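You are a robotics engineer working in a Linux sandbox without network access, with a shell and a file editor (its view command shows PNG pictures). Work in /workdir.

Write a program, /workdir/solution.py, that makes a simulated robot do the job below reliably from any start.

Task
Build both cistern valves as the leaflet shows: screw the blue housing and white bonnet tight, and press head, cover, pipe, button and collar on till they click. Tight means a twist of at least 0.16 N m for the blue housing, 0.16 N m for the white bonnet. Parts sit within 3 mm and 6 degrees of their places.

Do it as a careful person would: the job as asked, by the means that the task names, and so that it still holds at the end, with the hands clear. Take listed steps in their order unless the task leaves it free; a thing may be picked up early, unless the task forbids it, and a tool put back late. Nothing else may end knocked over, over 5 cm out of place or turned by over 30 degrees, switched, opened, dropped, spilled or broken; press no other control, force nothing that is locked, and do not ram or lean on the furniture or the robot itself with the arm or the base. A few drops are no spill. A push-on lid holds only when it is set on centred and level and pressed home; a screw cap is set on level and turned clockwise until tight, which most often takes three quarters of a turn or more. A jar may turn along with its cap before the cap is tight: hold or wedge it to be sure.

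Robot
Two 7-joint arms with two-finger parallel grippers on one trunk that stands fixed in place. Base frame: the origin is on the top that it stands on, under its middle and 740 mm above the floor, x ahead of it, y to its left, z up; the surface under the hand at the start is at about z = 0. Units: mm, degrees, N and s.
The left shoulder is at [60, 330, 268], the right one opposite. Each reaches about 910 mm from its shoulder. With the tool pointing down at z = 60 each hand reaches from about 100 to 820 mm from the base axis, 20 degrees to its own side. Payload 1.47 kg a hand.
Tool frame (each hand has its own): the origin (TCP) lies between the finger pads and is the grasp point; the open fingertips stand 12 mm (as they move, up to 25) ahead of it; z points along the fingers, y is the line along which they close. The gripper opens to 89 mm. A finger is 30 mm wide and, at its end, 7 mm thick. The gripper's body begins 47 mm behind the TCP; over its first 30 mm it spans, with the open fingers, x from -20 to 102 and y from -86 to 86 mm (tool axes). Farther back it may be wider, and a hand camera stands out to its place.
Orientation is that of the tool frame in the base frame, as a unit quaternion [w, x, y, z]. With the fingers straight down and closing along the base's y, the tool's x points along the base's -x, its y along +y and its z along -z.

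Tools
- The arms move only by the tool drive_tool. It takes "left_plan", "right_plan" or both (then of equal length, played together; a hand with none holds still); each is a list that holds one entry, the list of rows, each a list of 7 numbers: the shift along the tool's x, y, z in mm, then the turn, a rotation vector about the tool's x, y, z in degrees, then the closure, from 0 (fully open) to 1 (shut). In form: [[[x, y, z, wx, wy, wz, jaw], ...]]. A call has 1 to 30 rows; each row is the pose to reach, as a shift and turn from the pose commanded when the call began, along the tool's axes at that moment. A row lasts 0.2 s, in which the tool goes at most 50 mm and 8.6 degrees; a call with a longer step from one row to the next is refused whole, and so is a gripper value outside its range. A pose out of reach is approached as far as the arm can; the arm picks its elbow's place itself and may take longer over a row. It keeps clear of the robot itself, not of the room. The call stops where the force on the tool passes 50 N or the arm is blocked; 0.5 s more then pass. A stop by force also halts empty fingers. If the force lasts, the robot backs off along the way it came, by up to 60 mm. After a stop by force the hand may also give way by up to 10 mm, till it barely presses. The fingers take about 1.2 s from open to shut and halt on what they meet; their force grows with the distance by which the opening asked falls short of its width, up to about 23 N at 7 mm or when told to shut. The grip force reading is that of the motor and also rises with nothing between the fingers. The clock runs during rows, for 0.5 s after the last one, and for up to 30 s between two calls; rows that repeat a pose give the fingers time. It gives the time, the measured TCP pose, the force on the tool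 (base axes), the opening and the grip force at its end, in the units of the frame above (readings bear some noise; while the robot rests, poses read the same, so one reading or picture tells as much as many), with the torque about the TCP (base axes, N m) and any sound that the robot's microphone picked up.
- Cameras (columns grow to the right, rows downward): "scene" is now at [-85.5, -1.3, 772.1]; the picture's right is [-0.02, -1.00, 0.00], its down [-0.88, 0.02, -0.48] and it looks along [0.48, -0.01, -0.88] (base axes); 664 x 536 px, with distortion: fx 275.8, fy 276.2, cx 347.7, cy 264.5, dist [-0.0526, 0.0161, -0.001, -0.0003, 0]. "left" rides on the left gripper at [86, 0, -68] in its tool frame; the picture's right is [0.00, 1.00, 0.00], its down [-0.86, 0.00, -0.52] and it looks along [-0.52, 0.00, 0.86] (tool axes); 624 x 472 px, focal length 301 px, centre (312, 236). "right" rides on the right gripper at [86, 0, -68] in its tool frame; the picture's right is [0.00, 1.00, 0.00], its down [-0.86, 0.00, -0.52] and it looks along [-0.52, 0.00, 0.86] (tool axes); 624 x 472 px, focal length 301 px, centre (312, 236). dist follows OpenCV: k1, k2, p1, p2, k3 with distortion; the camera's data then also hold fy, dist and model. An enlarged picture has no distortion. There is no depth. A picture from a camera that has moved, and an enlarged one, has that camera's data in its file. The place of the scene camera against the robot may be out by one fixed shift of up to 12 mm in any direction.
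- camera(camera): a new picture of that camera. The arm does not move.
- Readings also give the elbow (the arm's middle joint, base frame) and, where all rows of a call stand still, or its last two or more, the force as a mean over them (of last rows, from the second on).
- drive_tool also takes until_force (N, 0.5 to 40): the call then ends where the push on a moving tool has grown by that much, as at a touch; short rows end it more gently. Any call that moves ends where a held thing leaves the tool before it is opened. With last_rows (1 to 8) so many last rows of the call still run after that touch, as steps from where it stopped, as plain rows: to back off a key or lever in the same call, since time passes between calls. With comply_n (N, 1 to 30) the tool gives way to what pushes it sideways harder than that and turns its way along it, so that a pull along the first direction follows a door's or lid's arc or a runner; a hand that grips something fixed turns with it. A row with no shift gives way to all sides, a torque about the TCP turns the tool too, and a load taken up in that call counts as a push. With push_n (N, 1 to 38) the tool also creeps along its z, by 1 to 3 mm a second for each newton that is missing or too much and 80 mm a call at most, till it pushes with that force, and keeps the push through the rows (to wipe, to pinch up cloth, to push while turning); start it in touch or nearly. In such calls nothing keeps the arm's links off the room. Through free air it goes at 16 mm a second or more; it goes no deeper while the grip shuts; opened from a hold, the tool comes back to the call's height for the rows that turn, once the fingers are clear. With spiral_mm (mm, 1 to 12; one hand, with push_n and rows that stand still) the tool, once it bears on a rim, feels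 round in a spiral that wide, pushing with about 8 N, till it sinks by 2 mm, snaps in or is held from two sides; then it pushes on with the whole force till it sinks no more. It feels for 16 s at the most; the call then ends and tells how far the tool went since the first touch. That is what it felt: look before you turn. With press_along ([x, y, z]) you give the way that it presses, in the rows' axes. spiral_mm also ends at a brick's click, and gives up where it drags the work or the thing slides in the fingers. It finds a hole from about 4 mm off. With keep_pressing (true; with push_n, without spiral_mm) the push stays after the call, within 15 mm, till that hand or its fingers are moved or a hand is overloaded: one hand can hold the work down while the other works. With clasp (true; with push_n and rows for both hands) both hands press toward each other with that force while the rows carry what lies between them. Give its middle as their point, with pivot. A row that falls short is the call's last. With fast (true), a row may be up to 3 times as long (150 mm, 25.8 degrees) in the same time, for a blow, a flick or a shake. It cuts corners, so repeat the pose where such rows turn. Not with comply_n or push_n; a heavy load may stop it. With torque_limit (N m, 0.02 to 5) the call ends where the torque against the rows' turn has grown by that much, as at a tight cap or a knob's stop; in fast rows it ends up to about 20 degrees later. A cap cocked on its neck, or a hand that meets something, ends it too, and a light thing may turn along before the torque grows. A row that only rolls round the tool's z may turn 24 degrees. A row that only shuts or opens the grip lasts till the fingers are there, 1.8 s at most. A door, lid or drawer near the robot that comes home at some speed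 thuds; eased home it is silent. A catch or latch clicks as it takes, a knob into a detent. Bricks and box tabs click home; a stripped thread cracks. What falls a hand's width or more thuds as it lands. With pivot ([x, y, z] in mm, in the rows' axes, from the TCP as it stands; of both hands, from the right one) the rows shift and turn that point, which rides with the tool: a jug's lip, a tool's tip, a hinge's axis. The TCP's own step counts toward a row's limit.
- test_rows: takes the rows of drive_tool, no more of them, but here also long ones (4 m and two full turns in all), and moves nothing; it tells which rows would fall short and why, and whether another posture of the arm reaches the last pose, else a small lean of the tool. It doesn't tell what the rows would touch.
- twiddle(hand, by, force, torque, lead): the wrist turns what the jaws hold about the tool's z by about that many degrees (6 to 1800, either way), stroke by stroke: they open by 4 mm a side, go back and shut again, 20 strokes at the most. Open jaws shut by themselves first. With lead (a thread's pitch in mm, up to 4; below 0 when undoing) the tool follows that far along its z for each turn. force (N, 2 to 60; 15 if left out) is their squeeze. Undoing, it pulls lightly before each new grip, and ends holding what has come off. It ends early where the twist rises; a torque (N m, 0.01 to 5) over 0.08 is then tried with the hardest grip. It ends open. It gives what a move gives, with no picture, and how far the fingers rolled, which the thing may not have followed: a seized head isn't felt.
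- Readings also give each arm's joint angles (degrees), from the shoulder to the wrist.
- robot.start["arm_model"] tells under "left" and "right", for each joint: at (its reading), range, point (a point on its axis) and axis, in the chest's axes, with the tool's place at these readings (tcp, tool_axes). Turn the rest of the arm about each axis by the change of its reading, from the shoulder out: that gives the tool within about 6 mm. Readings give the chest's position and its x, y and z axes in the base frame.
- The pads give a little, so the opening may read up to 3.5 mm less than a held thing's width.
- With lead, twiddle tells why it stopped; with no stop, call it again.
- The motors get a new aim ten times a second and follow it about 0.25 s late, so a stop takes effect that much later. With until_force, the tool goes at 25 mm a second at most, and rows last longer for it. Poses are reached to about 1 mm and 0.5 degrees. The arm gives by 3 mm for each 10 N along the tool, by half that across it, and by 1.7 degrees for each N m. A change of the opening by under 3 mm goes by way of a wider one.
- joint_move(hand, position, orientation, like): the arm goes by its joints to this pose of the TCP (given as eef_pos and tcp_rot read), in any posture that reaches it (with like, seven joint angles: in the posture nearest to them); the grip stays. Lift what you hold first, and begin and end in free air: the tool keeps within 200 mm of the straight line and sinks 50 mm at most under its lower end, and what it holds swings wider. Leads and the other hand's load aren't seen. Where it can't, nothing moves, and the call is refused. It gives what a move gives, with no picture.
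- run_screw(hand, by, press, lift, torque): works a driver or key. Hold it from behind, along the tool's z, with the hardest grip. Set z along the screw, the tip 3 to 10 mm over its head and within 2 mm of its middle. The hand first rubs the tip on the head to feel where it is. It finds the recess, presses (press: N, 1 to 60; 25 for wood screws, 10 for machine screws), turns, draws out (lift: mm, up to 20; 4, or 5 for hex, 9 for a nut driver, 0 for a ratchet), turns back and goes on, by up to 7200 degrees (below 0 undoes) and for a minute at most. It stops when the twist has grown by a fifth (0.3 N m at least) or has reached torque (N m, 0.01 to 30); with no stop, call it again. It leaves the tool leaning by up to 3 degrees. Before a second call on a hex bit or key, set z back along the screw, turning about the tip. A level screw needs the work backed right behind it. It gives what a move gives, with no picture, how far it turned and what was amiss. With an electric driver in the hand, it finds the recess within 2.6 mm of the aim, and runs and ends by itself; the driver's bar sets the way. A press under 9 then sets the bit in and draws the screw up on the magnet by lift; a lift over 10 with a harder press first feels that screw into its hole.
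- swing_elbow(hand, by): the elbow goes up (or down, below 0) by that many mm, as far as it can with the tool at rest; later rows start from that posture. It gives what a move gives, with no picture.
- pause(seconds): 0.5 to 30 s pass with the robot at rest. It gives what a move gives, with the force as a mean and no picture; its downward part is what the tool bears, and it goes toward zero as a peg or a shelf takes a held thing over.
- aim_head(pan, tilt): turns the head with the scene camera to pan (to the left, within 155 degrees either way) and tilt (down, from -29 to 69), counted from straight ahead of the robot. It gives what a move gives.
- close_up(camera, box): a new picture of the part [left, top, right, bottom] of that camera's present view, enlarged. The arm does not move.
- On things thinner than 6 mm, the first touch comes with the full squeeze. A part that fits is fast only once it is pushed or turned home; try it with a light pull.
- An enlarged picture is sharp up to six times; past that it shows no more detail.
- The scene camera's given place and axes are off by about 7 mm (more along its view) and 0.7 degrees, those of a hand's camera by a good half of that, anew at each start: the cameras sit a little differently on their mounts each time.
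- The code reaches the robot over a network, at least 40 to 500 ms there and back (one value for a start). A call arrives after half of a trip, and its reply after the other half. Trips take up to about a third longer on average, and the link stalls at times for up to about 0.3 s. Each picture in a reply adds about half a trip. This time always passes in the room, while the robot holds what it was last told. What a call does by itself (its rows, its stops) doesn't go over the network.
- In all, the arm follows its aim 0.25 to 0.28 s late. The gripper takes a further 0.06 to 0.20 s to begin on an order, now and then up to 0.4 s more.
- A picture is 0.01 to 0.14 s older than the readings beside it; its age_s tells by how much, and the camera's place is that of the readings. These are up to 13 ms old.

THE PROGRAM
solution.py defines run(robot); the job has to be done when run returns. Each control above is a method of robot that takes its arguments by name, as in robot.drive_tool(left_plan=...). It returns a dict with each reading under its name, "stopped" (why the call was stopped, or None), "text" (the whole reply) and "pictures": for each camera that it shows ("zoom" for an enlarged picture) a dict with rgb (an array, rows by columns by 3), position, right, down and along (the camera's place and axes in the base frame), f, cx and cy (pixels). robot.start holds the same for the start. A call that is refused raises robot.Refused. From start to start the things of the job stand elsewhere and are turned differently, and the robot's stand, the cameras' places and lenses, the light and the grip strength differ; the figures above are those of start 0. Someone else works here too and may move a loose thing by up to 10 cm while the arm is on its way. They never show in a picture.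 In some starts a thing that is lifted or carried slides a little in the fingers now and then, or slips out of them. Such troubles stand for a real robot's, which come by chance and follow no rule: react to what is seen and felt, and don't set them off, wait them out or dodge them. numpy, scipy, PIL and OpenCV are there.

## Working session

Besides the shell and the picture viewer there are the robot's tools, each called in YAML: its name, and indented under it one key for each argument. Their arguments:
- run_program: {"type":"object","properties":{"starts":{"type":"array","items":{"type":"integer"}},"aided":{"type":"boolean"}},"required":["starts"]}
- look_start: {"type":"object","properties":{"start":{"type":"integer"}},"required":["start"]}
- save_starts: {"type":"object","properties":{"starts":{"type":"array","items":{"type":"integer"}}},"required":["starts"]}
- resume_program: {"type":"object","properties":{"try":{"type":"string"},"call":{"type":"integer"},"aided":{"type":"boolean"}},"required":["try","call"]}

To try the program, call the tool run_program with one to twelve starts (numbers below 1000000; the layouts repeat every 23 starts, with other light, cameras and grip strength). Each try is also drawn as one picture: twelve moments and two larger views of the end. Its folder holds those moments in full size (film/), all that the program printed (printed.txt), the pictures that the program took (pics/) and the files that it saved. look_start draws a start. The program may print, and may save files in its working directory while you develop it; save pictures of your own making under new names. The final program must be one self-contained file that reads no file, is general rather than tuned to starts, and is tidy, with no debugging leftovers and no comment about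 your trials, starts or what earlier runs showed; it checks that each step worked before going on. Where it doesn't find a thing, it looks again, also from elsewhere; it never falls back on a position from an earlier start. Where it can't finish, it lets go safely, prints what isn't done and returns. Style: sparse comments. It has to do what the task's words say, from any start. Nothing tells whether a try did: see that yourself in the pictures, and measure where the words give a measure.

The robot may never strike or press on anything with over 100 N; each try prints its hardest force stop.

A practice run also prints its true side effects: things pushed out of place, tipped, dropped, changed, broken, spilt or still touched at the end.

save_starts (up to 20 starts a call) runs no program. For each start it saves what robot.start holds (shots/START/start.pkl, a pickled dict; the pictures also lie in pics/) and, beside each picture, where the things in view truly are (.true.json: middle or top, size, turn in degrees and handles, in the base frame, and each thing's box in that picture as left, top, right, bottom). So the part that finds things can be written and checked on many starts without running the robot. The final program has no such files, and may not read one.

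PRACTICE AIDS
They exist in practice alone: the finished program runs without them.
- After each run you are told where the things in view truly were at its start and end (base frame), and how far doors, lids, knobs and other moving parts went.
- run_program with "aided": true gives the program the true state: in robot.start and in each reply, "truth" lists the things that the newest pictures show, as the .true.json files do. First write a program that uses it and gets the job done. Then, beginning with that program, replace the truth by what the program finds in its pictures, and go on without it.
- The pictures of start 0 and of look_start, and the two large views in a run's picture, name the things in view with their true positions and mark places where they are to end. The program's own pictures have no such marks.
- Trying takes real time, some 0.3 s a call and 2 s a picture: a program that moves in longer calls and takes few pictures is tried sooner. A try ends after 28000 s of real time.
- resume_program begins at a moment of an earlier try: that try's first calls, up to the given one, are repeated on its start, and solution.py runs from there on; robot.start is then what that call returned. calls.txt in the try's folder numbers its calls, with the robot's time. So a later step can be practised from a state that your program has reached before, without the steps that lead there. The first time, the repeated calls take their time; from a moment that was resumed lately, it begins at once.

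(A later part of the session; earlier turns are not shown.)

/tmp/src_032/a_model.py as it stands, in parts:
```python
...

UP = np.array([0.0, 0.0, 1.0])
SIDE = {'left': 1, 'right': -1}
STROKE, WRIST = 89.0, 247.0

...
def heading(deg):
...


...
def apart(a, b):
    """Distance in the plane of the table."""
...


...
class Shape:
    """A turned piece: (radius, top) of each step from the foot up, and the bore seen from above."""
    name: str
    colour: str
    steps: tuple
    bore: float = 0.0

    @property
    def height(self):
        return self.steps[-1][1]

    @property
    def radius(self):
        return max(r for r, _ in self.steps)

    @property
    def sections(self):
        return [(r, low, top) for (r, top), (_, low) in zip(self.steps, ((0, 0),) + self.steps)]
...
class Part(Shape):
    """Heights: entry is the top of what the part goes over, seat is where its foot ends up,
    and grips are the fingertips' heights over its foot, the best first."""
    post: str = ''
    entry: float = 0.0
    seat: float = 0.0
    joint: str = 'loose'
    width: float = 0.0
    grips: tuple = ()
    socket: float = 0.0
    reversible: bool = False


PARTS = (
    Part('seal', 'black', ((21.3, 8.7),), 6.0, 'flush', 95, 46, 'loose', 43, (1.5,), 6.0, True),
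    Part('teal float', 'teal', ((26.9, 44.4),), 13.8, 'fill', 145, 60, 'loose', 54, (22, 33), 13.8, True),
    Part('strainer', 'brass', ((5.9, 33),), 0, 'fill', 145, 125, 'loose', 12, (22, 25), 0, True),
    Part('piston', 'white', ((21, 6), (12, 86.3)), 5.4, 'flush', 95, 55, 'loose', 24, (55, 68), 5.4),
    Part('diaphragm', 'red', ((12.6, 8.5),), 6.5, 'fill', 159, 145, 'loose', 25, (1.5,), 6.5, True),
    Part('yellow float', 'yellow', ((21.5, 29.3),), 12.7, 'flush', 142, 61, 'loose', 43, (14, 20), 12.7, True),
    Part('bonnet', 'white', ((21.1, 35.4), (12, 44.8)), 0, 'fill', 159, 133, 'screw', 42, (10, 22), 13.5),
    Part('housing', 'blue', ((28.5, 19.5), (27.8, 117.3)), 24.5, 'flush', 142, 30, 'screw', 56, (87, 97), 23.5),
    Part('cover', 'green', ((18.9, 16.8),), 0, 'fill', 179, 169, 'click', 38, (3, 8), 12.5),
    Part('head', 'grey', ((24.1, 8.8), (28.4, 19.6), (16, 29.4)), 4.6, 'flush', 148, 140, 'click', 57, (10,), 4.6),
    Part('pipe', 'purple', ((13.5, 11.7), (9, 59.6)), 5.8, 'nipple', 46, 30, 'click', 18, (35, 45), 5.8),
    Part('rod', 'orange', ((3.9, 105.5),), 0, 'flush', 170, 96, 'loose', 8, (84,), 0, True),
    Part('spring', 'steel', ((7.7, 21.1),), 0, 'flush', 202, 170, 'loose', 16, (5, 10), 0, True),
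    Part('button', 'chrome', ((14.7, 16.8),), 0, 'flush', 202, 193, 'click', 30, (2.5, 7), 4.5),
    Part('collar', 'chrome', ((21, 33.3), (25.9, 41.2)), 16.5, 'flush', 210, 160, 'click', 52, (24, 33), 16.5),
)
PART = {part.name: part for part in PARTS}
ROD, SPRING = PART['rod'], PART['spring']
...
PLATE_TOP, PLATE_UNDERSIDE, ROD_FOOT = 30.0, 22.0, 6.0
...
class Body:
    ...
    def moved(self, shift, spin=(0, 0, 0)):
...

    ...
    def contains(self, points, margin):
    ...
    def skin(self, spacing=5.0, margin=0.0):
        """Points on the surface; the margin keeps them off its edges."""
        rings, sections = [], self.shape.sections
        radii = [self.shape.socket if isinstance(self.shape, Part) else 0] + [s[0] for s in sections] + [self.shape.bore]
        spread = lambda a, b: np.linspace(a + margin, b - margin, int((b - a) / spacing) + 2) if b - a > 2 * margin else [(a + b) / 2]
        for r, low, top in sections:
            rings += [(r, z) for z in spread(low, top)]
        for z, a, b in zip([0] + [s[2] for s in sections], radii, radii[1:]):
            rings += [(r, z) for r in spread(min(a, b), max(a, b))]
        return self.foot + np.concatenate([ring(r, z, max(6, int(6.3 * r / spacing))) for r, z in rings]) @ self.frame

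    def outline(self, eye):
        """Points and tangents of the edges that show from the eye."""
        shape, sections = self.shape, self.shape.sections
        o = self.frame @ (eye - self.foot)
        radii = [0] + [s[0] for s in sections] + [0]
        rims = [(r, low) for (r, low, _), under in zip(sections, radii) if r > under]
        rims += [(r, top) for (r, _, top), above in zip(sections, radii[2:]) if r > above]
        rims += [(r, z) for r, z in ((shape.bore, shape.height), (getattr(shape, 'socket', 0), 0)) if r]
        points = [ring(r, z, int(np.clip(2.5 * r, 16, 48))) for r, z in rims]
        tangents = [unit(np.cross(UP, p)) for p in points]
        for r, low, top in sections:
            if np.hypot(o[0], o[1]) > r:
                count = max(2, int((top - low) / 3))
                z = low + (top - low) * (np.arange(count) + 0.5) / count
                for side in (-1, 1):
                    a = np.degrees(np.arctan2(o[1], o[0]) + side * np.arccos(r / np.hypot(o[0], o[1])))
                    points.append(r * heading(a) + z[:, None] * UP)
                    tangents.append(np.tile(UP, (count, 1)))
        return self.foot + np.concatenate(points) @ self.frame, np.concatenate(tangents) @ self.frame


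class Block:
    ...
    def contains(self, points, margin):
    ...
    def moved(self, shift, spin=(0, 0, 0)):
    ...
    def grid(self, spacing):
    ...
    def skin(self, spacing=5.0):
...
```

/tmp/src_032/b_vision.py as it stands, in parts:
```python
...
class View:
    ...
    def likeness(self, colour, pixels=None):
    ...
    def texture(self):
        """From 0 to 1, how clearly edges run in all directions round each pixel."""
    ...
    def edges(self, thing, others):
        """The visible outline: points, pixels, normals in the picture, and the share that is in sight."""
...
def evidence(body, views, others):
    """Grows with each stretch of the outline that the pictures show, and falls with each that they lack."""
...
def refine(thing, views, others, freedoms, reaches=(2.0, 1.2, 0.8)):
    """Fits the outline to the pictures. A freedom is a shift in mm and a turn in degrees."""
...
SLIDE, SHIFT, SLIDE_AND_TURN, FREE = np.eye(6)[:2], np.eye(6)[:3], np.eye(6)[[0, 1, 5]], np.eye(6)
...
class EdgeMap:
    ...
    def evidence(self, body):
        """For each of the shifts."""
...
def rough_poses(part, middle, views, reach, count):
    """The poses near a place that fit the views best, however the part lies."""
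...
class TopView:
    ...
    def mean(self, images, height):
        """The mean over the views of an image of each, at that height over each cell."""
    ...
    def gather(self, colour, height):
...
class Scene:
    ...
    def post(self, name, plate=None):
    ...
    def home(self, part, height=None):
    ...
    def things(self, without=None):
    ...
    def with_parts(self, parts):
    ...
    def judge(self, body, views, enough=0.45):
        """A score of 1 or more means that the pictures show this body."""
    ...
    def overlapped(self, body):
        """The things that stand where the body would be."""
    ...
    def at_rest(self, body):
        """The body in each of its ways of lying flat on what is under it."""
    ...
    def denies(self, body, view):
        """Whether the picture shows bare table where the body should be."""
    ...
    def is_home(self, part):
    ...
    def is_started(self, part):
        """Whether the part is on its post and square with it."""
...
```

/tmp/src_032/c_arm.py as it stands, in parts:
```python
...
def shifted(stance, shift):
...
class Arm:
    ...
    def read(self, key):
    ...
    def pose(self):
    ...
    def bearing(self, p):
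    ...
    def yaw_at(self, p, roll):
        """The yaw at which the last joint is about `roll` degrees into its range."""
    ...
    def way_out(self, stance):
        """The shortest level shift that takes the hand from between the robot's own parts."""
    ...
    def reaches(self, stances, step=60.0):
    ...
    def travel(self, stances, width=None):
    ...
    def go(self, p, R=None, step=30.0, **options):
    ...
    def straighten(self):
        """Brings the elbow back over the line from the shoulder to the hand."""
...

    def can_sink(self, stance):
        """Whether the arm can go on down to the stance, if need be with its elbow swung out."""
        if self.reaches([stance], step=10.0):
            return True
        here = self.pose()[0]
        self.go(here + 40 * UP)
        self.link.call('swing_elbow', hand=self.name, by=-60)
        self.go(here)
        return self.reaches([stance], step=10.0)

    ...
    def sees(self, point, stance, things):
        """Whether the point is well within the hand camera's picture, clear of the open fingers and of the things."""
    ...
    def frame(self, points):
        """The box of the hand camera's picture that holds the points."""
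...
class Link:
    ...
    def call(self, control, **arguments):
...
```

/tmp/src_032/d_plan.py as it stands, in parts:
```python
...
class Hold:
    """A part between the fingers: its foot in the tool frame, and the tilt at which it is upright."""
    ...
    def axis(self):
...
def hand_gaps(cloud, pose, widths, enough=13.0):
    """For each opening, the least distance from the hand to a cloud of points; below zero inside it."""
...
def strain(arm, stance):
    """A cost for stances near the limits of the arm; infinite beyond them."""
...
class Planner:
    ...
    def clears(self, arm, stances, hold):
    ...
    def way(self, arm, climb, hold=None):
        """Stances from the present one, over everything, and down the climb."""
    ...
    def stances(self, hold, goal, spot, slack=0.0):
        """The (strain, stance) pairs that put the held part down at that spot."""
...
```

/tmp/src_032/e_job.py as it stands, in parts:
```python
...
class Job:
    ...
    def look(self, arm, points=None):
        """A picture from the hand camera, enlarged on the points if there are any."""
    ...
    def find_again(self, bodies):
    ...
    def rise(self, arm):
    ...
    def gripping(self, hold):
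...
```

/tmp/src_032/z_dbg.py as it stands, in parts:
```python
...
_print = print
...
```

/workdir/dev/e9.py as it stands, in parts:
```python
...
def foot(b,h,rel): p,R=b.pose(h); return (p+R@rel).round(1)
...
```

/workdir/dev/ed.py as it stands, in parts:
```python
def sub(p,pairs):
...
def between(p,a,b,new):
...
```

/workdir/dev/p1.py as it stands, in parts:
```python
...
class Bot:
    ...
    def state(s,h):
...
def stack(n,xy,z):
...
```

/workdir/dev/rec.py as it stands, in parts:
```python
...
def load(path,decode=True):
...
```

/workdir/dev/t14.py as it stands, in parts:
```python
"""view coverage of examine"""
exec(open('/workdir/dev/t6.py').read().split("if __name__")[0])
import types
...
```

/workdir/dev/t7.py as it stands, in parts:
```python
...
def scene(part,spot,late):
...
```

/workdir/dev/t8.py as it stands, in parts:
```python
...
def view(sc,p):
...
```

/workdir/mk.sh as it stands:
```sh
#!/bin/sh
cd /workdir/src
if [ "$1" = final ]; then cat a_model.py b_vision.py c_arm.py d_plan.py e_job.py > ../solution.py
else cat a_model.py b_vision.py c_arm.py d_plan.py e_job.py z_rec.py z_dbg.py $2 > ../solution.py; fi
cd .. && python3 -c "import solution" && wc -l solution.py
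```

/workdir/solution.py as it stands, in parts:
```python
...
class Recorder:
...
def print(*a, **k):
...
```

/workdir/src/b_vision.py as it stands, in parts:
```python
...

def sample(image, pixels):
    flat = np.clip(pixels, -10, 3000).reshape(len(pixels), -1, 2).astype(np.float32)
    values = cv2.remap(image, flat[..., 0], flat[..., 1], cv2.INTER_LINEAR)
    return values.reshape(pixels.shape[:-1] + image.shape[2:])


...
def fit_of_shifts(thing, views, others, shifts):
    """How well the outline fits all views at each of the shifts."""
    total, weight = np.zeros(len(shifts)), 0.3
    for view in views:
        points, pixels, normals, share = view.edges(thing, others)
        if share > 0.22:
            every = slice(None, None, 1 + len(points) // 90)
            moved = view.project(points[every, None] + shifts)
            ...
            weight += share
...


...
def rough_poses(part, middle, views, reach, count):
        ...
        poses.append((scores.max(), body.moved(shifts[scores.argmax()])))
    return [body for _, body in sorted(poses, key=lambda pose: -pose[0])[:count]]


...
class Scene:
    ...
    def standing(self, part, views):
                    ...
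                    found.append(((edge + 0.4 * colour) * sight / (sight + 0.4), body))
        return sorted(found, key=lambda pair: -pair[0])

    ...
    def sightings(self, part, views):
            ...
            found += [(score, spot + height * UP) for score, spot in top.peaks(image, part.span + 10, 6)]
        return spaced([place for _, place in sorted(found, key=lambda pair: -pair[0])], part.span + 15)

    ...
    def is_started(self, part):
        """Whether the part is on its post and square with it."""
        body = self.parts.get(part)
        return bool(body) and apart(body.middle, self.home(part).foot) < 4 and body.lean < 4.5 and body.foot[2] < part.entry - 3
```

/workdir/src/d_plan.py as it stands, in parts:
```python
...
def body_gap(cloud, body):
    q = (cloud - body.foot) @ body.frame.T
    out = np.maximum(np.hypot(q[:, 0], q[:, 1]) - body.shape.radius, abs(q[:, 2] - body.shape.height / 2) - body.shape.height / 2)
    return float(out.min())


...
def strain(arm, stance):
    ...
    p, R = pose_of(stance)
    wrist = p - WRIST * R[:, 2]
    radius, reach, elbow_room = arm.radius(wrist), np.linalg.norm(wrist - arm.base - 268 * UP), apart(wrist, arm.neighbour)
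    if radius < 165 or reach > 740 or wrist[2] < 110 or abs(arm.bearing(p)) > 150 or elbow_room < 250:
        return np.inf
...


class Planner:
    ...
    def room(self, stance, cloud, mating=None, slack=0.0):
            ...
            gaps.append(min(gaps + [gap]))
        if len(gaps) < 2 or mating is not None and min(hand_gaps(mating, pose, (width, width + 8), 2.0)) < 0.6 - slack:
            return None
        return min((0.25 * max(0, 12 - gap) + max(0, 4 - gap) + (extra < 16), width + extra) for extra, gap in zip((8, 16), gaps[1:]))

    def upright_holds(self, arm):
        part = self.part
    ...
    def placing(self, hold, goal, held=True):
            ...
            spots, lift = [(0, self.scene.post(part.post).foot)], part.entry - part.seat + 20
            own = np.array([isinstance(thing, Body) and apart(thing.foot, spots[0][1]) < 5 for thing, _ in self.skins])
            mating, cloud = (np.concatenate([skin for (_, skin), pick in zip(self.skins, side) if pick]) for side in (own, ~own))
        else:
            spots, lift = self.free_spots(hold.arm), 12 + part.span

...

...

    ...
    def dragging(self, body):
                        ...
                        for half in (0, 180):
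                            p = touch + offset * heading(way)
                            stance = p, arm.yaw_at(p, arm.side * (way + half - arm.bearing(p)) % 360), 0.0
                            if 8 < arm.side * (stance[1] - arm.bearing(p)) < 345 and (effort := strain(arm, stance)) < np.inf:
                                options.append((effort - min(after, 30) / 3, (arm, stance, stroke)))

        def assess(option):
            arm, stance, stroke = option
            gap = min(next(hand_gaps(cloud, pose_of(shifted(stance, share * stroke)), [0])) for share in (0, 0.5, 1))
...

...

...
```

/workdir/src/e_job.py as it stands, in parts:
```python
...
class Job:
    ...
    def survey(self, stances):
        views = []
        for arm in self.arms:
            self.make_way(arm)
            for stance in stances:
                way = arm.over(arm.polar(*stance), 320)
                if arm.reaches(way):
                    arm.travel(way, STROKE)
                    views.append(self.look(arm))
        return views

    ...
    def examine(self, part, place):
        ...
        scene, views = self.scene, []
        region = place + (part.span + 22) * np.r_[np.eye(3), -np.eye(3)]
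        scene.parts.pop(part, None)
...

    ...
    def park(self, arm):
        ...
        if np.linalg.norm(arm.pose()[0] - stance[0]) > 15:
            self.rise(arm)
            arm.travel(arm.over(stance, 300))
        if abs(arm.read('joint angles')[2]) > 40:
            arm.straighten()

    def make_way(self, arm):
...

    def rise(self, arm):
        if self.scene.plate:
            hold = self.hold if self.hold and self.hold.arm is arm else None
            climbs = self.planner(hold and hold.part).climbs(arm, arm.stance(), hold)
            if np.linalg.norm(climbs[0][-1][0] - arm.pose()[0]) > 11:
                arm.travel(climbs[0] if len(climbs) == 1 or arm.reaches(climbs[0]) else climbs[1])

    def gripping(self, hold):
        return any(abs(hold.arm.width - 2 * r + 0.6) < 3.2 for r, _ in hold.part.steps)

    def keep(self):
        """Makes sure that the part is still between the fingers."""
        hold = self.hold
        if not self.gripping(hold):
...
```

```bash
cd /workdir; grep -n '.\{121,\}' src/[a-e]_*.py | cut -c1-230; nproc; ls dev; cat dev/ed.py; python3 -m pyflakes --version; python3 -m pycodestyle --version; ls runs | tail -12
```

```text
src/a_model.py:203:        return np.array([[*self.foot + low * self.axis, *self.axis, r, top - low] for r, low, top in self.shape.sections])
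src/a_model.py:207:        return any(((z > low - 1) & (z < top) & (np.hypot(x, y) < r + margin)).any() for r, low, top in self.shape.sections)
src/a_model.py:212:        radii = [self.shape.socket if isinstance(self.shape, Part) else 0] + [s[0] for s in sections] + [self.shape.bore]
src/a_model.py:213:        spread = lambda a, b: np.linspace(a + margin, b - margin, int((b - a) / spacing) + 2) if b - a > 2 * margin else [(a + b) / 2]
src/a_model.py:294:        u, y = (a.ravel() for a in np.meshgrid(np.linspace(0, 1, int(height / spacing)), np.linspace(-0.51, 0.51, int(width / spacing))))
src/b_vision.py:110:        corners = [np.stack(np.meshgrid(*box.reshape(3, 2)), -1).reshape(-1, 3) for box in self.fingers[[0, 1, 2, 5, 6, 7]]]
src/b_vision.py:283:        own = 1.0 if shape.shiny else 0.3 + 0.7 * np.minimum(2 * cv2.dilate(view.likeness(shape.colour), np.ones((7, 7))), 1)
src/b_vision.py:323:        scores = np.where((bottoms > -2) & (bottoms < PLATE_TOP + 14), sum(edges.evidence(body) for edges in maps), -np.inf)
src/b_vision.py:360:        return [(image[i, j], self.grid[i, j].astype(float)) for i, j in tops[np.argsort(-image[tuple(tops.T)])[:count]]]
src/b_vision.py:364:        image = cv2.GaussianBlur(self.gather(shape.colour, 0.7 * shape.height), (0, 0), max(0.7 * shape.radius / self.CELL, 0.8))
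src/b_vision.py:470:        bodies = [other for other in self.things(body.shape) if isinstance(other, Body) and other.foot[2] < PLATE_TOP - 1]
src/b_vision.py:481:        return score >= 1 and all(other in self.parts.values() and self.judge(other, views) < 0.85 * score for other in self.overlapped(body))
src/b_vision.py:486:        rests = [rest for rest in body.shape.rests() if abs(rest[0] - body.lean) < 25 or abs(rest[0] + body.lean - 180) < 25]
src/b_vision.py:489:                for lean, height in rests for flip in range(1 + (1 < lean < 179)) if lean < 135 or not body.shape.reversible]
src/b_vision.py:498:        free = [refine(body, views, others, FREE, (4.0, 3.0, 2.0, 1.2)) for body in rough_poses(part, middle, views, 8, 10)]
src/b_vision.py:500:        flat = [refine(rest, views, others, SLIDE_AND_TURN, (3.0, 2.0, 1.2)) for _, body in free for rest in self.at_rest(body)]
src/b_vision.py:501:        for _, body in sorted(free + [(1.2 * evidence(body, views, others), body) for body in flat], key=lambda pair: -pair[0]):
src/b_vision.py:540:        like = (view.texture() if part.shiny else 0.25 + 0.75 * view.likeness(part.colour)) * (1 - view.likeness('table'))
src/b_vision.py:558:        certain = self.with_parts({other: body for other, body in self.parts.items() if self.is_started(other) or not other.plain})
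src/b_vision.py:574:        body = refine(body.moved(shift), [view], others, SLIDE if not 4 < body.lean < 176 else SLIDE_AND_TURN, (1.5, 1.0, 0.7))
src/b_vision.py:583:        shifts = np.array([[x, y, z] for x in np.arange(-9, 9.1, 0.75) for y in (-0.6, 0, 0.6) for z in np.arange(-16, 8.1, 0.5)])
src/b_vision.py:621:        return bool(body) and apart(body.middle, self.home(part).foot) < 4 and body.lean < 4.5 and body.foot[2] < part.entry - 3
src/c_arm.py:19:        picture, (p, R) = link.robot.start['pictures'].get(name) or link.call('camera', camera=name)['pictures'][name], self.pose()
src/c_arm.py:20:        self.eye, self.lens = (picture['position'] - p) @ R, np.array([picture[k] for k in ('right', 'down', 'along')]) @ R
src/c_arm.py:84:        free = [apart(point + shifts, centre) >= radius for point in (p, p - WRIST * R[:, 2]) for centre, radius in keep_off]
src/c_arm.py:146:            self.link.call('joint_move', hand=self.name, position=self.read('eef_pos'), orientation=self.read('tcp_rot'), like=like)
src/d_plan.py:67:    out = np.maximum(np.hypot(q[:, 0], q[:, 1]) - body.shape.radius, abs(q[:, 2] - body.shape.height / 2) - body.shape.height / 2)
src/d_plan.py:94:    radius, reach, elbow_room = arm.radius(wrist), np.linalg.norm(wrist - arm.base - 268 * UP), apart(wrist, arm.neighbour)
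src/d_plan.py:98:    crowding = max(0, 150 - arm.radius(p + R @ [100, 0, -80])) / 30 + max(0, 300 - min(elbow_room, apart(p, arm.neighbour))) / 25
src/d_plan.py:166:        if len(refused) > 30 or any(apart(s[0], p) < 25 and abs(s[1] - yaw) < 16 and abs(s[2] - tilt) < 6 for s in refused):
src/d_plan.py:187:        return min((0.25 * max(0, 12 - gap) + max(0, 4 - gap) + (extra < 16), width + extra) for extra, gap in zip((8, 16), gaps[1:]))
src/d_plan.py:198:                        yield abs(lean) / 12 + 0.8 * rank + abs(x) / 8 + max(0, abs(x) - 9) / 2 + 0.6 * max(0, 7 - top + height), Hold(arm, part, foot, lean)
src/d_plan.py:248:                rated.append((max(0, 90 - gap) / 15 + sum(max(0, abs(a.radius(spot) - 400) - 90) / 40 for a in (arm, other)), len(rated), spot))
src/d_plan.py:256:                stance = hold.stance(spot * [1, 1, 0] + z * UP - heading(yaw) * np.sin(np.radians(tip)) * self.part.height / 2, yaw, tip)
src/d_plan.py:266:            mating, cloud = (np.concatenate([skin for (_, skin), pick in zip(self.skins, side) if pick]) for side in (own, ~own))
src/d_plan.py:274:        options = [(cost + more, stance) for cost, spot in spots for more, stance in self.stances(hold, goal, spot, slack)]
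src/d_plan.py:281:        least = min((cost for cost, _ in self.stances(hold, goal, self.scene.post(self.part.post).foot)), default=np.inf)
src/d_plan.py:285:        """The best grasp, other than the misses, from which the body can go on to the goal; if square, along its axis."""
src/d_plan.py:332:                            if 8 < arm.side * (stance[1] - arm.bearing(p)) < 345 and (effort := strain(arm, stance)) < np.inf:
src/e_job.py:10:CIRCLE = (((30, 60, 10), (120, 90, 60, 30)), ((140, 110, 170), (180, 155, 205)), ((250, 220, 285, 320), (240, 270, 300, 330)))
src/e_job.py:35:        return self.look(arm, np.concatenate([body.skin(15.0) + shift for shift in margin * np.r_[np.eye(3), -np.eye(3)]]))
src/e_job.py:58:                if arm.sees(points.mean(0), way[-1], self.scene.fixed) and planner.clears(arm, way, None) and arm.reaches(way):
src/e_job.py:114:                return self.find_again([body for body in scene.overlapped(scene.parts[part]) if body in scene.parts.values()])
src/e_job.py:127:        gone = [body for other, body in scene.parts.items() if other is not part and not scene.is_started(other) and scene.denies(body, view)]
src/e_job.py:188:        top = max(thing.top for thing in self.scene.things() if isinstance(thing, Body) and apart(thing.middle, body.middle) < 8)
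src/e_job.py:375:                planner = self.planner(body.shape, parts={part: rest for part, rest in parts.items() if rest is not other})
src/e_job.py:438:        return [part for part in PARTS if not (self.scene.is_home(part) and (part.joint == 'loose' or part in self.secured))]
2
awk.pkl
ba.pkl
ba.py
base0.py
calls.py
cases.py
col.py
e1.py
e2.py
e3.py
e4.py
e5.py
e6.py
e7.py
e8.py
e9.py
ed.py
epi.py
epi_020.pkl
epi_021.pkl
fx.py
fx2.py
geo.py
gr.py
lg.sh
mont.py
moves.py
p1.py
pic.py
rec.py
sum.sh
t1.py
t10.py
t11.py
t12.py
t13.py
t14.py
t15.py
t2.py
t3.py
t4.py
t5.py
t6.py
t7.py
t8.py
t9.py
tr.py
track_018.pkl
truth.pkl
def sub(p,pairs):
    p='/workdir/src/'+p+'.py'; s=open(p).read()
    for a,b in pairs:
        assert a in s,(p,a[:70])
        s=s.replace(a,b)
    open(p,'w').write(s)
def between(p,a,b,new):
    p='/workdir/src/'+p+'.py'; s=open(p).read(); i=s.index(a); j=s.index(b,i) if b else len(s)
    open(p,'w').write(s[:i]+new+s[j:])
def rep(p,a,b): sub(p.replace('.py',''),[(a,b)])
030_start1
030_start16
030_start7
031_start78
032_start70
032_start72
032_start73
032_start75
032_start77
032_start80
032_start82
032_start84
python3.13: No module named pyflakes
python3.13: No module named pycodestyle
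```

```bash
cd /workdir; cat > /tmp/tidy1.py <<'EOF'
import sys; sys.path.insert(0,'/workdir/dev')
from ed import *
sub('a_model',[
("""        return np.array([[*self.foot + low * self.axis, *self.axis, r, top - low] for r, low, top in self.shape.sections])
""","""        return np.array([[*self.foot + low * self.axis, *self.axis, r, top - low]
                         for r, low, top in self.shape.sections])
"""),
("""        return any(((z > low - 1) & (z < top) & (np.hypot(x, y) < r + margin)).any() for r, low, top in self.shape.sections)
""","""        out = np.hypot(x, y)
        return any(((z > low - 1) & (z < top) & (out < r + margin)).any() for r, low, top in self.shape.sections)
"""),
("""        rings, sections = [], self.shape.sections
        radii = [self.shape.socket if isinstance(self.shape, Part) else 0] + [s[0] for s in sections] + [self.shape.bore]
        spread = lambda a, b: np.linspace(a + margin, b - margin, int((b - a) / spacing) + 2) if b - a > 2 * margin else [(a + b) / 2]
""","""        def spread(a, b):
            if b - a > 2 * margin:
                return np.linspace(a + margin, b - margin, int((b - a) / spacing) + 2)
            return [(a + b) / 2]

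        rings, sections = [], self.shape.sections
        radii = [self.shape.socket] + [s[0] for s in sections] + [self.shape.bore]
"""),
("""(getattr(shape, 'socket', 0), 0)""","""(shape.socket, 0)"""),
('''"""A turned piece: (radius, top) of each step from the foot up, and the bore seen from above."""''',
 '''"""A turned piece: (radius, top) of each step from the foot up, and the radii of its holes above and below."""'''),
("""    bore: float = 0.0

    @property
    def height""","""    bore: float = 0.0
    socket: float = 0.0

    @property
    def height"""),
("""    grips: tuple = ()
    socket: float = 0.0
""","""    grips: tuple = ()
"""),
("""        u, y = (a.ravel() for a in np.meshgrid(np.linspace(0, 1, int(height / spacing)), np.linspace(-0.51, 0.51, int(width / spacing))))
""","""        grid = np.meshgrid(np.linspace(0, 1, int(height / spacing)), np.linspace(-0.51, 0.51, int(width / spacing)))
        u, y = (a.ravel() for a in grid)
"""),
])
between('a_model',"PARTS = (","PART = {","""PARTS = (
    Part('seal', 'black', ((21.3, 8.7),), 6.0, 6.0, 'flush', 95, 46, 'loose', 43, (1.5,), True),
    Part('teal float', 'teal', ((26.9, 44.4),), 13.8, 13.8, 'fill', 145, 60, 'loose', 54, (22, 33), True),
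    Part('strainer', 'brass', ((5.9, 33),), 0, 0, 'fill', 145, 125, 'loose', 12, (22, 25), True),
    Part('piston', 'white', ((21, 6), (12, 86.3)), 5.4, 5.4, 'flush', 95, 55, 'loose', 24, (55, 68)),
    Part('diaphragm', 'red', ((12.6, 8.5),), 6.5, 6.5, 'fill', 159, 145, 'loose', 25, (1.5,), True),
    Part('yellow float', 'yellow', ((21.5, 29.3),), 12.7, 12.7, 'flush', 142, 61, 'loose', 43, (14, 20), True),
    Part('bonnet', 'white', ((21.1, 35.4), (12, 44.8)), 0, 13.5, 'fill', 159, 133, 'screw', 42, (10, 22)),
    Part('housing', 'blue', ((28.5, 19.5), (27.8, 117.3)), 24.5, 23.5, 'flush', 142, 30, 'screw', 56, (87, 97)),
    Part('cover', 'green', ((18.9, 16.8),), 0, 12.5, 'fill', 179, 169, 'click', 38, (3, 8)),
    Part('head', 'grey', ((24.1, 8.8), (28.4, 19.6), (16, 29.4)), 4.6, 4.6, 'flush', 148, 140, 'click', 57, (10,)),
    Part('pipe', 'purple', ((13.5, 11.7), (9, 59.6)), 5.8, 5.8, 'nipple', 46, 30, 'click', 18, (35, 45)),
    Part('rod', 'orange', ((3.9, 105.5),), 0, 0, 'flush', 170, 96, 'loose', 8, (84,), True),
    Part('spring', 'steel', ((7.7, 21.1),), 0, 0, 'flush', 202, 170, 'loose', 16, (5, 10), True),
    Part('button', 'chrome', ((14.7, 16.8),), 0, 4.5, 'flush', 202, 193, 'click', 30, (2.5, 7)),
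    Part('collar', 'chrome', ((21, 33.3), (25.9, 41.2)), 16.5, 16.5, 'flush', 210, 160, 'click', 52, (24, 33)),
)
""")
sub('b_vision',[
("""        corners = [np.stack(np.meshgrid(*box.reshape(3, 2)), -1).reshape(-1, 3) for box in self.fingers[[0, 1, 2, 5, 6, 7]]]
""","""        boxes = self.fingers[[0, 1, 2, 5, 6, 7]]
        corners = [np.stack(np.meshgrid(*box.reshape(3, 2)), -1).reshape(-1, 3) for box in boxes]
"""),
("points, pixels, normals, share = view.edges(thing, others)\n        if share > 0.22","points, _, normals, share = view.edges(thing, others)\n        if share > 0.22"),
("""        own = 1.0 if shape.shiny else 0.3 + 0.7 * np.minimum(2 * cv2.dilate(view.likeness(shape.colour), np.ones((7, 7))), 1)
""","""        own = 1.0
        if not shape.shiny:
            own = 0.3 + 0.7 * np.minimum(2 * cv2.dilate(view.likeness(shape.colour), np.ones((7, 7))), 1)
"""),
("""        scores = np.where((bottoms > -2) & (bottoms < PLATE_TOP + 14), sum(edges.evidence(body) for edges in maps), -np.inf)
""","""        grounded = (bottoms > -2) & (bottoms < PLATE_TOP + 14)
        scores = np.where(grounded, sum(edges.evidence(body) for edges in maps), -np.inf)
"""),
("""        return [(image[i, j], self.grid[i, j].astype(float)) for i, j in tops[np.argsort(-image[tuple(tops.T)])[:count]]]
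""","""        highest = tops[np.argsort(-image[tuple(tops.T)])[:count]]
        return [(image[i, j], self.grid[i, j].astype(float)) for i, j in highest]
"""),
("""        image = cv2.GaussianBlur(self.gather(shape.colour, 0.7 * shape.height), (0, 0), max(0.7 * shape.radius / self.CELL, 0.8))
""","""        blur = max(0.7 * shape.radius / self.CELL, 0.8)
        image = cv2.GaussianBlur(self.gather(shape.colour, 0.7 * shape.height), (0, 0), blur)
"""),
("""        bodies = [other for other in self.things(body.shape) if isinstance(other, Body) and other.foot[2] < PLATE_TOP - 1]
        found = [other for other in bodies if other.contains(skin, -2)]
""","""        bodies = [other for other in self.things(body.shape) if isinstance(other, Body)]
        found = [other for other in bodies if other.foot[2] < PLATE_TOP - 1 and other.contains(skin, -2)]
"""),
("""        return score >= 1 and all(other in self.parts.values() and self.judge(other, views) < 0.85 * score for other in self.overlapped(body))
""","""        return score >= 1 and all(other in self.parts.values() and self.judge(other, views) < 0.85 * score
                                  for other in self.overlapped(body))
"""),
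("""        rests = [rest for rest in body.shape.rests() if abs(rest[0] - body.lean) < 25 or abs(rest[0] + body.lean - 180) < 25]
""","""        rests = [(lean, height) for lean, height in body.shape.rests()
                 if (abs(lean - body.lean) < 25 or abs(lean + body.lean - 180) < 25)
                 and (lean < 135 or not body.shape.reversible)]
"""),
(""" for flip in range(1 + (1 < lean < 179)) if lean < 135 or not body.shape.reversible]""",""" for flip in range(1 + (1 < lean < 179))]"""),
("""        free = [refine(body, views, others, FREE, (4.0, 3.0, 2.0, 1.2)) for body in rough_poses(part, middle, views, 8, 10)]
        free = sorted(((evidence(body, views, others), body) for body in free), key=lambda pair: -pair[0])[:4]
        flat = [refine(rest, views, others, SLIDE_AND_TURN, (3.0, 2.0, 1.2)) for _, body in free for rest in self.at_rest(body)]
        for _, body in sorted(free + [(1.2 * evidence(body, views, others), body) for body in flat], key=lambda pair: -pair[0]):
""","""        rough = rough_poses(part, middle, views, 8, 10)
        free = [refine(body, views, others, FREE, (4.0, 3.0, 2.0, 1.2)) for body in rough]
        free = best_first((evidence(body, views, others), body) for body in free)[:4]
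        rests = [rest for _, body in free for rest in self.at_rest(body)]
        flat = [refine(rest, views, others, SLIDE_AND_TURN, (3.0, 2.0, 1.2)) for rest in rests]
        for _, body in best_first(free + [(1.2 * evidence(body, views, others), body) for body in flat]):
"""),
("sorted(poses, key=lambda pose: -pose[0])[:count]","best_first(poses)[:count]"),
("return sorted(found, key=lambda pair: -pair[0])","return best_first(found)"),
("in sorted(found, key=lambda pair: -pair[0])]","in best_first(found)]"),
("""def sample(image, pixels):""","""def best_first(scored):
    return sorted(scored, key=lambda pair: -pair[0])


def sample(image, pixels):"""),
("""        like = (view.texture() if part.shiny else 0.25 + 0.75 * view.likeness(part.colour)) * (1 - view.likeness('table'))
""","""        like = view.texture() if part.shiny else 0.25 + 0.75 * view.likeness(part.colour)
        like = like * (1 - view.likeness('table'))
"""),
("""        certain = self.with_parts({other: body for other, body in self.parts.items() if self.is_started(other) or not other.plain})
""","""        certain = self.with_parts({other: body for other, body in self.parts.items()
                                   if self.is_started(other) or not other.plain})
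"""),
("""        body = refine(body.moved(shift), [view], others, SLIDE if not 4 < body.lean < 176 else SLIDE_AND_TURN, (1.5, 1.0, 0.7))
""","""        freedoms = SLIDE_AND_TURN if 4 < body.lean < 176 else SLIDE
        body = refine(body.moved(shift), [view], others, freedoms, (1.5, 1.0, 0.7))
"""),
("""        shifts = np.array([[x, y, z] for x in np.arange(-9, 9.1, 0.75) for y in (-0.6, 0, 0.6) for z in np.arange(-16, 8.1, 0.5)])
""","""        shifts = np.array(list(product(np.arange(-9, 9.1, 0.75), (-0.6, 0, 0.6), np.arange(-16, 8.1, 0.5))))
"""),
("""        body = self.parts.get(part)
        return bool(body) and apart(body.middle, self.home(part).foot) < 4 and body.lean < 4.5 and body.foot[2] < part.entry - 3
""","""        if not (body := self.parts.get(part)):
            return False
        return apart(body.middle, self.home(part).foot) < 4 and body.lean < 4.5 and body.foot[2] < part.entry - 3
"""),
])
sub('c_arm',[
("""        picture, (p, R) = link.robot.start['pictures'].get(name) or link.call('camera', camera=name)['pictures'][name], self.pose()
        self.eye, self.lens = (picture['position'] - p) @ R, np.array([picture[k] for k in ('right', 'down', 'along')]) @ R
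""","""        picture = link.robot.start['pictures'].get(name) or link.call('camera', camera=name)['pictures'][name]
        p, R = self.pose()
        self.eye = (picture['position'] - p) @ R
        self.lens = np.array([picture[axis] for axis in ('right', 'down', 'along')]) @ R
"""),
("""        free = [apart(point + shifts, centre) >= radius for point in (p, p - WRIST * R[:, 2]) for centre, radius in keep_off]
""","""        wrist = p - WRIST * R[:, 2]
        free = [apart(point + shifts, centre) >= radius for point in (p, wrist) for centre, radius in keep_off]
"""),
("""            self.link.call('joint_move', hand=self.name, position=self.read('eef_pos'), orientation=self.read('tcp_rot'), like=like)
""","""            self.link.call('joint_move', hand=self.name, like=like,
                           position=self.read('eef_pos'), orientation=self.read('tcp_rot'))
"""),
])
sub('d_plan',[
("""    q = (cloud - body.foot) @ body.frame.T
    out = np.maximum(np.hypot(q[:, 0], q[:, 1]) - body.shape.radius, abs(q[:, 2] - body.shape.height / 2) - body.shape.height / 2)
    return float(out.min())
""","""    (x, y, z), half = ((cloud - body.foot) @ body.frame.T).T, body.shape.height / 2
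    return float(np.maximum(np.hypot(x, y) - body.shape.radius, abs(z - half) - half).min())
"""),
("""    radius, reach, elbow_room = arm.radius(wrist), np.linalg.norm(wrist - arm.base - 268 * UP), apart(wrist, arm.neighbour)
""","""    radius, elbow_room = arm.radius(wrist), apart(wrist, arm.neighbour)
    reach = np.linalg.norm(wrist - arm.base - SHOULDER * UP)
"""),
("""    crowding = max(0, 150 - arm.radius(p + R @ [100, 0, -80])) / 30 + max(0, 300 - min(elbow_room, apart(p, arm.neighbour))) / 25
""","""    camera_room, hand_room = arm.radius(p + R @ [100, 0, -80]), min(elbow_room, apart(p, arm.neighbour))
    crowding = max(0, 150 - camera_room) / 30 + max(0, 300 - hand_room) / 25
"""),
("""        if len(refused) > 30 or any(apart(s[0], p) < 25 and abs(s[1] - yaw) < 16 and abs(s[2] - tilt) < 6 for s in refused):
""","""        alike = [s for s in refused if apart(s[0], p) < 25 and abs(s[1] - yaw) < 16 and abs(s[2] - tilt) < 6]
        if alike or len(refused) > 30:
"""),
("""        if len(gaps) < 2 or mating is not None and min(hand_gaps(mating, pose, (width, width + 8), 2.0)) < 0.6 - slack:
            return None
        return min((0.25 * max(0, 12 - gap) + max(0, 4 - gap) + (extra < 16), width + extra) for extra, gap in zip((8, 16), gaps[1:]))
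""","""        if len(gaps) < 2 or mating is not None and min(hand_gaps(mating, pose, (width, width + 8), 2.0)) < 0.6 - slack:
            return None
        return min((0.25 * max(0, 12 - gap) + max(0, 4 - gap) + (extra < 16), width + extra)
                   for extra, gap in zip((8, 16), gaps[1:]))
"""),
("""                        yield abs(lean) / 12 + 0.8 * rank + abs(x) / 8 + max(0, abs(x) - 9) / 2 + 0.6 * max(0, 7 - top + height), Hold(arm, part, foot, lean)
""","""                        cost = abs(lean) / 12 + 0.8 * rank + abs(x) / 8 + max(0, abs(x) - 9) / 2
                        yield cost + 0.6 * max(0, 7 - top + height), Hold(arm, part, foot, lean)
"""),
("""                rated.append((max(0, 90 - gap) / 15 + sum(max(0, abs(a.radius(spot) - 400) - 90) / 40 for a in (arm, other)), len(rated), spot))
        return [(cost, spot) for cost, _, spot in sorted(rated)[:12]]
""","""                stretch = sum(max(0, abs(a.radius(spot) - 400) - 90) / 40 for a in (arm, other))
                rated.append((max(0, 90 - gap) / 15 + stretch, spot))
        return sorted(rated, key=lambda pair: pair[0])[:12]
"""),
("""                stance = hold.stance(spot * [1, 1, 0] + z * UP - heading(yaw) * np.sin(np.radians(tip)) * self.part.height / 2, yaw, tip)
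""","""                foot = spot * [1, 1, 0] + z * UP - heading(yaw) * np.sin(np.radians(tip)) * self.part.height / 2
                stance = hold.stance(foot, yaw, tip)
"""),
("""            own = np.array([isinstance(thing, Body) and apart(thing.foot, spots[0][1]) < 5 for thing, _ in self.skins])
            mating, cloud = (np.concatenate([skin for (_, skin), pick in zip(self.skins, side) if pick]) for side in (own, ~own))
""","""            stack = [thing for thing, _ in self.skins if isinstance(thing, Body) and apart(thing.foot, spots[0][1]) < 5]
            mating = np.concatenate([skin for thing, skin in self.skins if thing in stack])
            cloud = np.concatenate([skin for thing, skin in self.skins if thing not in stack])
"""),
("""        options = [(cost + more, stance) for cost, spot in spots for more, stance in self.stances(hold, goal, spot, slack)]
""","""        options = [(cost + more, stance) for cost, spot in spots
                   for more, stance in self.stances(hold, goal, spot, slack)]
"""),
("""        least = min((cost for cost, _ in self.stances(hold, goal, self.scene.post(self.part.post).foot)), default=np.inf)
""","""        stances = self.stances(hold, goal, self.scene.post(self.part.post).foot)
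        least = min((cost for cost, _ in stances), default=np.inf)
"""),
("""The best grasp, other than the misses, from which the body can go on to the goal; if square, along its axis.""",
 """The best grasp, bar the misses, from which the body can go on to the goal; if square, along its axis."""),
("""                    for arm in self.arms:
                        for half in (0, 180):
                            p = touch + offset * heading(way)
                            stance = p, arm.yaw_at(p, arm.side * (way + half - arm.bearing(p)) % 360), 0.0
                            if 8 < arm.side * (stance[1] - arm.bearing(p)) < 345 and (effort := strain(arm, stance)) < np.inf:
                                options.append((effort - min(after, 30) / 3, (arm, stance, stroke)))
""","""                    p = touch + offset * heading(way)
                    for arm, half in product(self.arms, (0, 180)):
                        roll = arm.side * (way + half - arm.bearing(p)) % 360
                        stance = p, arm.yaw_at(p, roll), 0.0
                        if 8 < roll < 345 and (effort := strain(arm, stance)) < np.inf:
                            options.append((effort - min(after, 30) / 3, (arm, stance, stroke)))
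"""),
])
sub('a_model',[("STROKE, WRIST = 89.0, 247.0","STROKE, WRIST, SHOULDER = 89.0, 247.0, 268.0")])
sub('e_job',[
("""CIRCLE = (((30, 60, 10), (120, 90, 60, 30)), ((140, 110, 170), (180, 155, 205)), ((250, 220, 285, 320), (240, 270, 300, 330)))
""","""CIRCLE = (((30, 60, 10), (120, 90, 60, 30)),
          ((140, 110, 170), (180, 155, 205)),
          ((250, 220, 285, 320), (240, 270, 300, 330)))
"""),
("""        return self.look(arm, np.concatenate([body.skin(15.0) + shift for shift in margin * np.r_[np.eye(3), -np.eye(3)]]))
""","""        return self.look(arm, np.concatenate([body.skin(15.0) + shift for shift in margin * AROUND]))
"""),
("""(part.span + 22) * np.r_[np.eye(3), -np.eye(3)]""","""(part.span + 22) * AROUND"""),
("""                if arm.sees(points.mean(0), way[-1], self.scene.fixed) and planner.clears(arm, way, None) and arm.reaches(way):
""","""                in_sight = arm.sees(points.mean(0), way[-1], self.scene.fixed)
                if in_sight and planner.clears(arm, way, None) and arm.reaches(way):
"""),
("""                return self.find_again([body for body in scene.overlapped(scene.parts[part]) if body in scene.parts.values()])
""","""                displaced = [body for body in scene.overlapped(scene.parts[part]) if body in scene.parts.values()]
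                return self.find_again(displaced)
"""),
("""        gone = [body for other, body in scene.parts.items() if other is not part and not scene.is_started(other) and scene.denies(body, view)]
        if gone:
""","""        loose = [body for other, body in scene.parts.items() if other is not part and not scene.is_started(other)]
        if gone := [body for body in loose if scene.denies(body, view)]:
"""),
("""        top = max(thing.top for thing in self.scene.things() if isinstance(thing, Body) and apart(thing.middle, body.middle) < 8)
""","""        bodies = [thing for thing in self.scene.things() if isinstance(thing, Body)]
        top = max(other.top for other in bodies if apart(other.middle, body.middle) < 8)
"""),
("""                planner = self.planner(body.shape, parts={part: rest for part, rest in parts.items() if rest is not other})
""","""                remaining = {part: rest for part, rest in parts.items() if rest is not other}
                planner = self.planner(body.shape, parts=remaining)
"""),
("""        return [part for part in PARTS if not (self.scene.is_home(part) and (part.joint == 'loose' or part in self.secured))]
""","""        fast = self.secured | {part for part in PARTS if part.joint == 'loose'}
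        return [part for part in PARTS if not (part in fast and self.scene.is_home(part))]
"""),
])
sub('a_model',[("UP = np.array([0.0, 0.0, 1.0])\n","UP = np.array([0.0, 0.0, 1.0])\nAROUND = np.r_[np.eye(3), -np.eye(3)]\n")])
EOF
python3 /tmp/tidy1.py; grep -n '.\{121,\}' src/[a-e]_*.py | cut -c1-230; grep -n "Shape(" src/a_model.py; ./mk.sh dev x_drop.py; cat dev/rec.py | head -40
```

```text
152:    'flush': (Shape('flush post', 'white', ((23, 16.3), (4.9, 64.5))), 60.0),
153:    'fill': (Shape('fill post', 'white', ((17.9, 28.5), (13, 114.4)), 6.45), -45.0),
154:    'nipple': (Shape('nipple', 'white', ((5.45, 14.7),)), -100.0),
158:ARM_BASE = Shape('arm base', 'white', ((64, 14), (47, 260)))
159:POLE = Shape('pole', 'black', ((52, 45), (36, 480)))
2096 solution.py
import pickle,cv2,numpy as np,glob
def load(path,decode=True):
    if not path.endswith('.pkl'): path+='/rec.pkl'
    f=open(path,'rb')
    while True:
        try: name,k,r,tag=pickle.load(f)
        except (EOFError,pickle.UnpicklingError): return
        if decode: dec(r)
        yield name,k,r,tag
def dec(r):
    for p in (r.get('pictures') or {}).values():
        if isinstance(p['rgb'],bytes): p['rgb']=cv2.imdecode(np.frombuffer(p['rgb'],np.uint8),1)
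    return r
TN={'seal':'black flush seal','piston':'white piston','yellow':'yellow float','teal':'teal float','diaphragm':'red diaphragm','strainer':'brass strainer','housing':'blue housing','head':'grey valve head','button':'chrome push button','collar':'button collar','bonnet':'white bonnet','cover':'green cover','pipe':'purple refill pipe','spring':'button spring','rod':'orange push rod'}
```

```bash
cd /workdir; cat > dev/replay.py <<'EOF'
import sys, os, tempfile, importlib.util, numpy as np, time
sys.path.insert(0,'/workdir/dev')
from rec import load
run=sys.argv[1]; src=sys.argv[2] if len(sys.argv)>2 else '/workdir/solution.py'
spec=importlib.util.spec_from_file_location('sol',src); sol=importlib.util.module_from_spec(spec); sys.modules['sol']=sol; spec.loader.exec_module(sol)
os.chdir(tempfile.mkdtemp())
it=load('/workdir/runs/'+run)
def same(a,b):
    if isinstance(a,dict): return a.keys()==b.keys() and all(same(a[k],b[k]) for k in a)
    if isinstance(a,str): return a==b
    a,b=np.array(a,float),np.array(b,float); return a.shape==b.shape and np.allclose(a,b,atol=0.02)
class R:
    class Refused(Exception): pass
    n=0
    def __init__(s): s.start=next(it)[2]
    def __getattr__(s,name):
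        def f(**k):
            s.n+=1; rec=next(it,None)
            if rec is None: print(run,'RAN PAST THE RECORD',s.n); os._exit(0)
            if rec[0]!=name or not same(k,rec[1]):
                print(run,'DIVERGED at',s.n,name,str(k)[:300],'vs',rec[0],str(rec[1])[:300],flush=True); os._exit(0)
            if 'refused' in rec[2]: raise R.Refused(rec[2]['refused'])
            return rec[2]
        return f
if hasattr(sol,'Recorder'): sol.Recorder._put=lambda s,n,k,r: None
r=R(); t=time.time(); sol.run(r); print(run,'replayed',r.n,'calls; left',sum(1 for _ in it),f'{time.time()-t:.0f}s',flush=True)
EOF
cp solution.py /tmp/sol_tidy.py
(for r in 70 75 77 82; do python3 dev/replay.py 032_start$r /tmp/sol_tidy.py; done > /tmp/rp1.txt 2>&1 &) ; (for r in 72 73 80 84; do python3 dev/replay.py 032_start$r /tmp/sol_tidy.py; done > /tmp/rp2.txt 2>&1 &); sleep 500; cat /tmp/rp1.txt /tmp/rp2.txt
```

```text
0 undone
032_start70 replayed 1148 calls; left 0 128s
0 undone
032_start75 replayed 622 calls; left 0 66s
5 undone
032_start77 replayed 1208 calls; left 0 203s
0 undone
032_start72 replayed 751 calls; left 0 83s
0 undone
032_start73 replayed 1348 calls; left 0 173s
0 undone
032_start80 replayed 558 calls; left 0 65s
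0 undone
032_start84 replayed 871 calls; left 0 100s
```

```bash
cd /workdir; cat /tmp/rp1.txt /tmp/rp2.txt; ps aux | grep replay | head; grep -c '.\{121,\}' src/[a-e]_*.py
```

```text
0 undone
032_start70 replayed 1148 calls; left 0 128s
0 undone
032_start75 replayed 622 calls; left 0 66s
5 undone
032_start77 replayed 1208 calls; left 0 203s
CRASH
3 undone
032_start82 replayed 829 calls; left 0 115s
0 undone
032_start72 replayed 751 calls; left 0 83s
0 undone
032_start73 replayed 1348 calls; left 0 173s
0 undone
032_start80 replayed 558 calls; left 0 65s
0 undone
032_start84 replayed 871 calls; left 0 100s
agent     9622  0.0  0.0   4320  2644 ?        S    08:07   0:00 grep replay
src/a_model.py:0
src/b_vision.py:0
src/c_arm.py:0
src/d_plan.py:0
src/e_job.py:0
```

```bash
cd /workdir; cp -r src /tmp/src_tidy; cat > /tmp/e2.py <<'EOF'
import sys; sys.path.insert(0,'/workdir/dev')
from ed import *
sub('c_arm',[
("""    def can_sink(self, stance):""",'''    def unfold(self):
        """Eases the hand away from its own base, close to which the arm is folded too far to rise."""
        p = self.pose()[0]
        if self.radius(p) < 200:
            self.go(p + 50 * heading(self.bearing(p)), step=10, until_force=5)

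    def can_sink(self, stance):'''),
])
between('e_job',"    def rise(self, arm):","    def gripping(",'''    def rise(self, arm):
        if not self.scene.plate:
            return
        hold = self.hold if self.hold and self.hold.arm is arm else None
        climbs = self.planner(hold and hold.part).climbs(arm, arm.stance(), hold)
        if np.linalg.norm(climbs[0][-1][0] - arm.pose()[0]) > 11:
            try:
                arm.travel(climbs[0] if len(climbs) == 1 or arm.reaches(climbs[0]) else climbs[1])
            except Setback:
                arm.unfold()
                raise

''')
sub('e_job',[("""            try:
                self.rise(arm)
            except Setback:
                arm.straighten()
""","""            try:
                self.rise(arm)
            except Exception:
                arm.straighten()
""")])
EOF
python3 /tmp/e2.py; cat > src/x_unfold.py <<'EOF'


def run(robot):
    job = Job(robot); arm = job.arms[0]; arm.jaw = 1.0
    def say(t): _print(t, arm.read('eef_pos'), arm.read('joint angles'), arm.width, job.link.state['stopped'], job.link.state['text'].split('\n')[0][:140])
    say('start')
    for k in range(3):
        s = arm.stance(); out = arm.way_out(s); top = (257 - s[0][2]) * UP
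        try:
            arm.travel([s, shifted(s, top), shifted(s, top + out)]); say('rose'); break
        except Setback as e:
            say(str(e)); arm.unfold(); say('unfolded')
EOF
./mk.sh dev x_unfold.py; sed -n 765,772p runs/032_start82/calls.txt | cut -c1-200
```

```text
2091 solution.py
765 1237.0 s drive_tool
766 1237.8 s drive_tool
767 1238.9 s drive_tool
768 1240.2 s drive_tool
769 1240.6 s test_rows
770 1240.8 s test_rows
771 1241.2 s test_rows
772 1241.3 s test_rows
```

resume_program:
  try: "032_start82"
  call: 768

```text
start 82: the program ran to its end; ended at 1247 s after 5 calls; force stops 0; side effects: valve spring is still touched; picture: runs/033_start82/film.png
truly, at the start (base frame, mm): black flush seal middle [481.0, 261.0, 5.0], turned 163.0 degrees; white piston middle [405.0, 284.0, 44.0], turned 150.0 degrees; orange push rod middle [420.0, 128.0, 59.0], turned -90.0 degrees; button spring middle [173.0, 281.0, 11.0], turned 84.0 degrees; teal float middle [473.0, 127.0, 23.0], turned 79.0 degrees; brass strainer middle [306.0, -26.0, 17.0], turned -141.0 degrees; red diaphragm middle [264.0, -36.0, 5.0], turned -167.0 degrees; blue housing middle [531.0, 549.0, 59.0], turned 69.0 degrees; grey valve head middle [338.0, 426.0, 15.0], turned -19.0 degrees; chrome push button middle [294.0, 520.0, 9.0], turned 178.0 degrees; button collar middle [427.0, 444.0, 21.0], turned -62.0 degrees; white bonnet middle [90.0, -145.0, 23.0], turned 41.0 degrees; green cover middle [376.0, 201.0, 9.0], turned -49.0 degrees; purple refill pipe middle [163.0, 36.0, 30.0], turned 37.0 degrees; leaflet middle [651.0, 127.0, 133.0], turned -82.0 degrees
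truly, at the end (base frame, mm): orange push rod middle [295.0, 260.0, 149.0], turned -80.0 degrees; button spring middle [270.0, 263.0, 234.0], turned 34.0 degrees; teal float middle [295.0, 155.0, 83.0], turned 152.0 degrees; blue housing middle [295.0, 260.0, 89.0], turned 27.0 degrees; grey valve head middle [295.0, 260.0, 155.0], turned -99.0 degrees; chrome push button middle [294.0, 520.0, 9.0], turned 178.0 degrees; button collar middle [427.0, 444.0, 21.0], turned -62.0 degrees; white bonnet middle [295.0, 155.0, 156.0], turned -21.0 degrees; green cover middle [295.0, 155.0, 178.0], turned -158.0 degrees; purple refill pipe middle [295.0, 100.0, 60.0], turned -134.0 degrees; leaflet middle [651.0, 127.0, 133.0], turned -82.0 degrees
start [153.2, 275.7, 31.1] [76.6, -50.3, -56.6, 181.0, -50.1, 68.8, 17.0] 16.5 None time_s: 1240.2
the left arm fell short [153.0, 275.5, 50.0] [74.9, -56.9, -51.8, 180.4, -45.5, 75.7, 15.4] 16.5 None time_s: 1241.6
unfolded [192.4, 251.9, 50.8] [86.0, -43.8, -58.0, 171.9, -44.9, 67.7, 15.1] 16.5 stopped in row 5 (left hand): the force on the tool changed by as much as was asked; the commanded pose now lies on the row's line, as far along as the tool got time_s: 1244.8
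rose [274.9, 255.6, 256.9] [88.4, -51.8, -42.4, 139.1, -30.1, 104.6, 5.1] 16.5 None time_s: 1246.9
```

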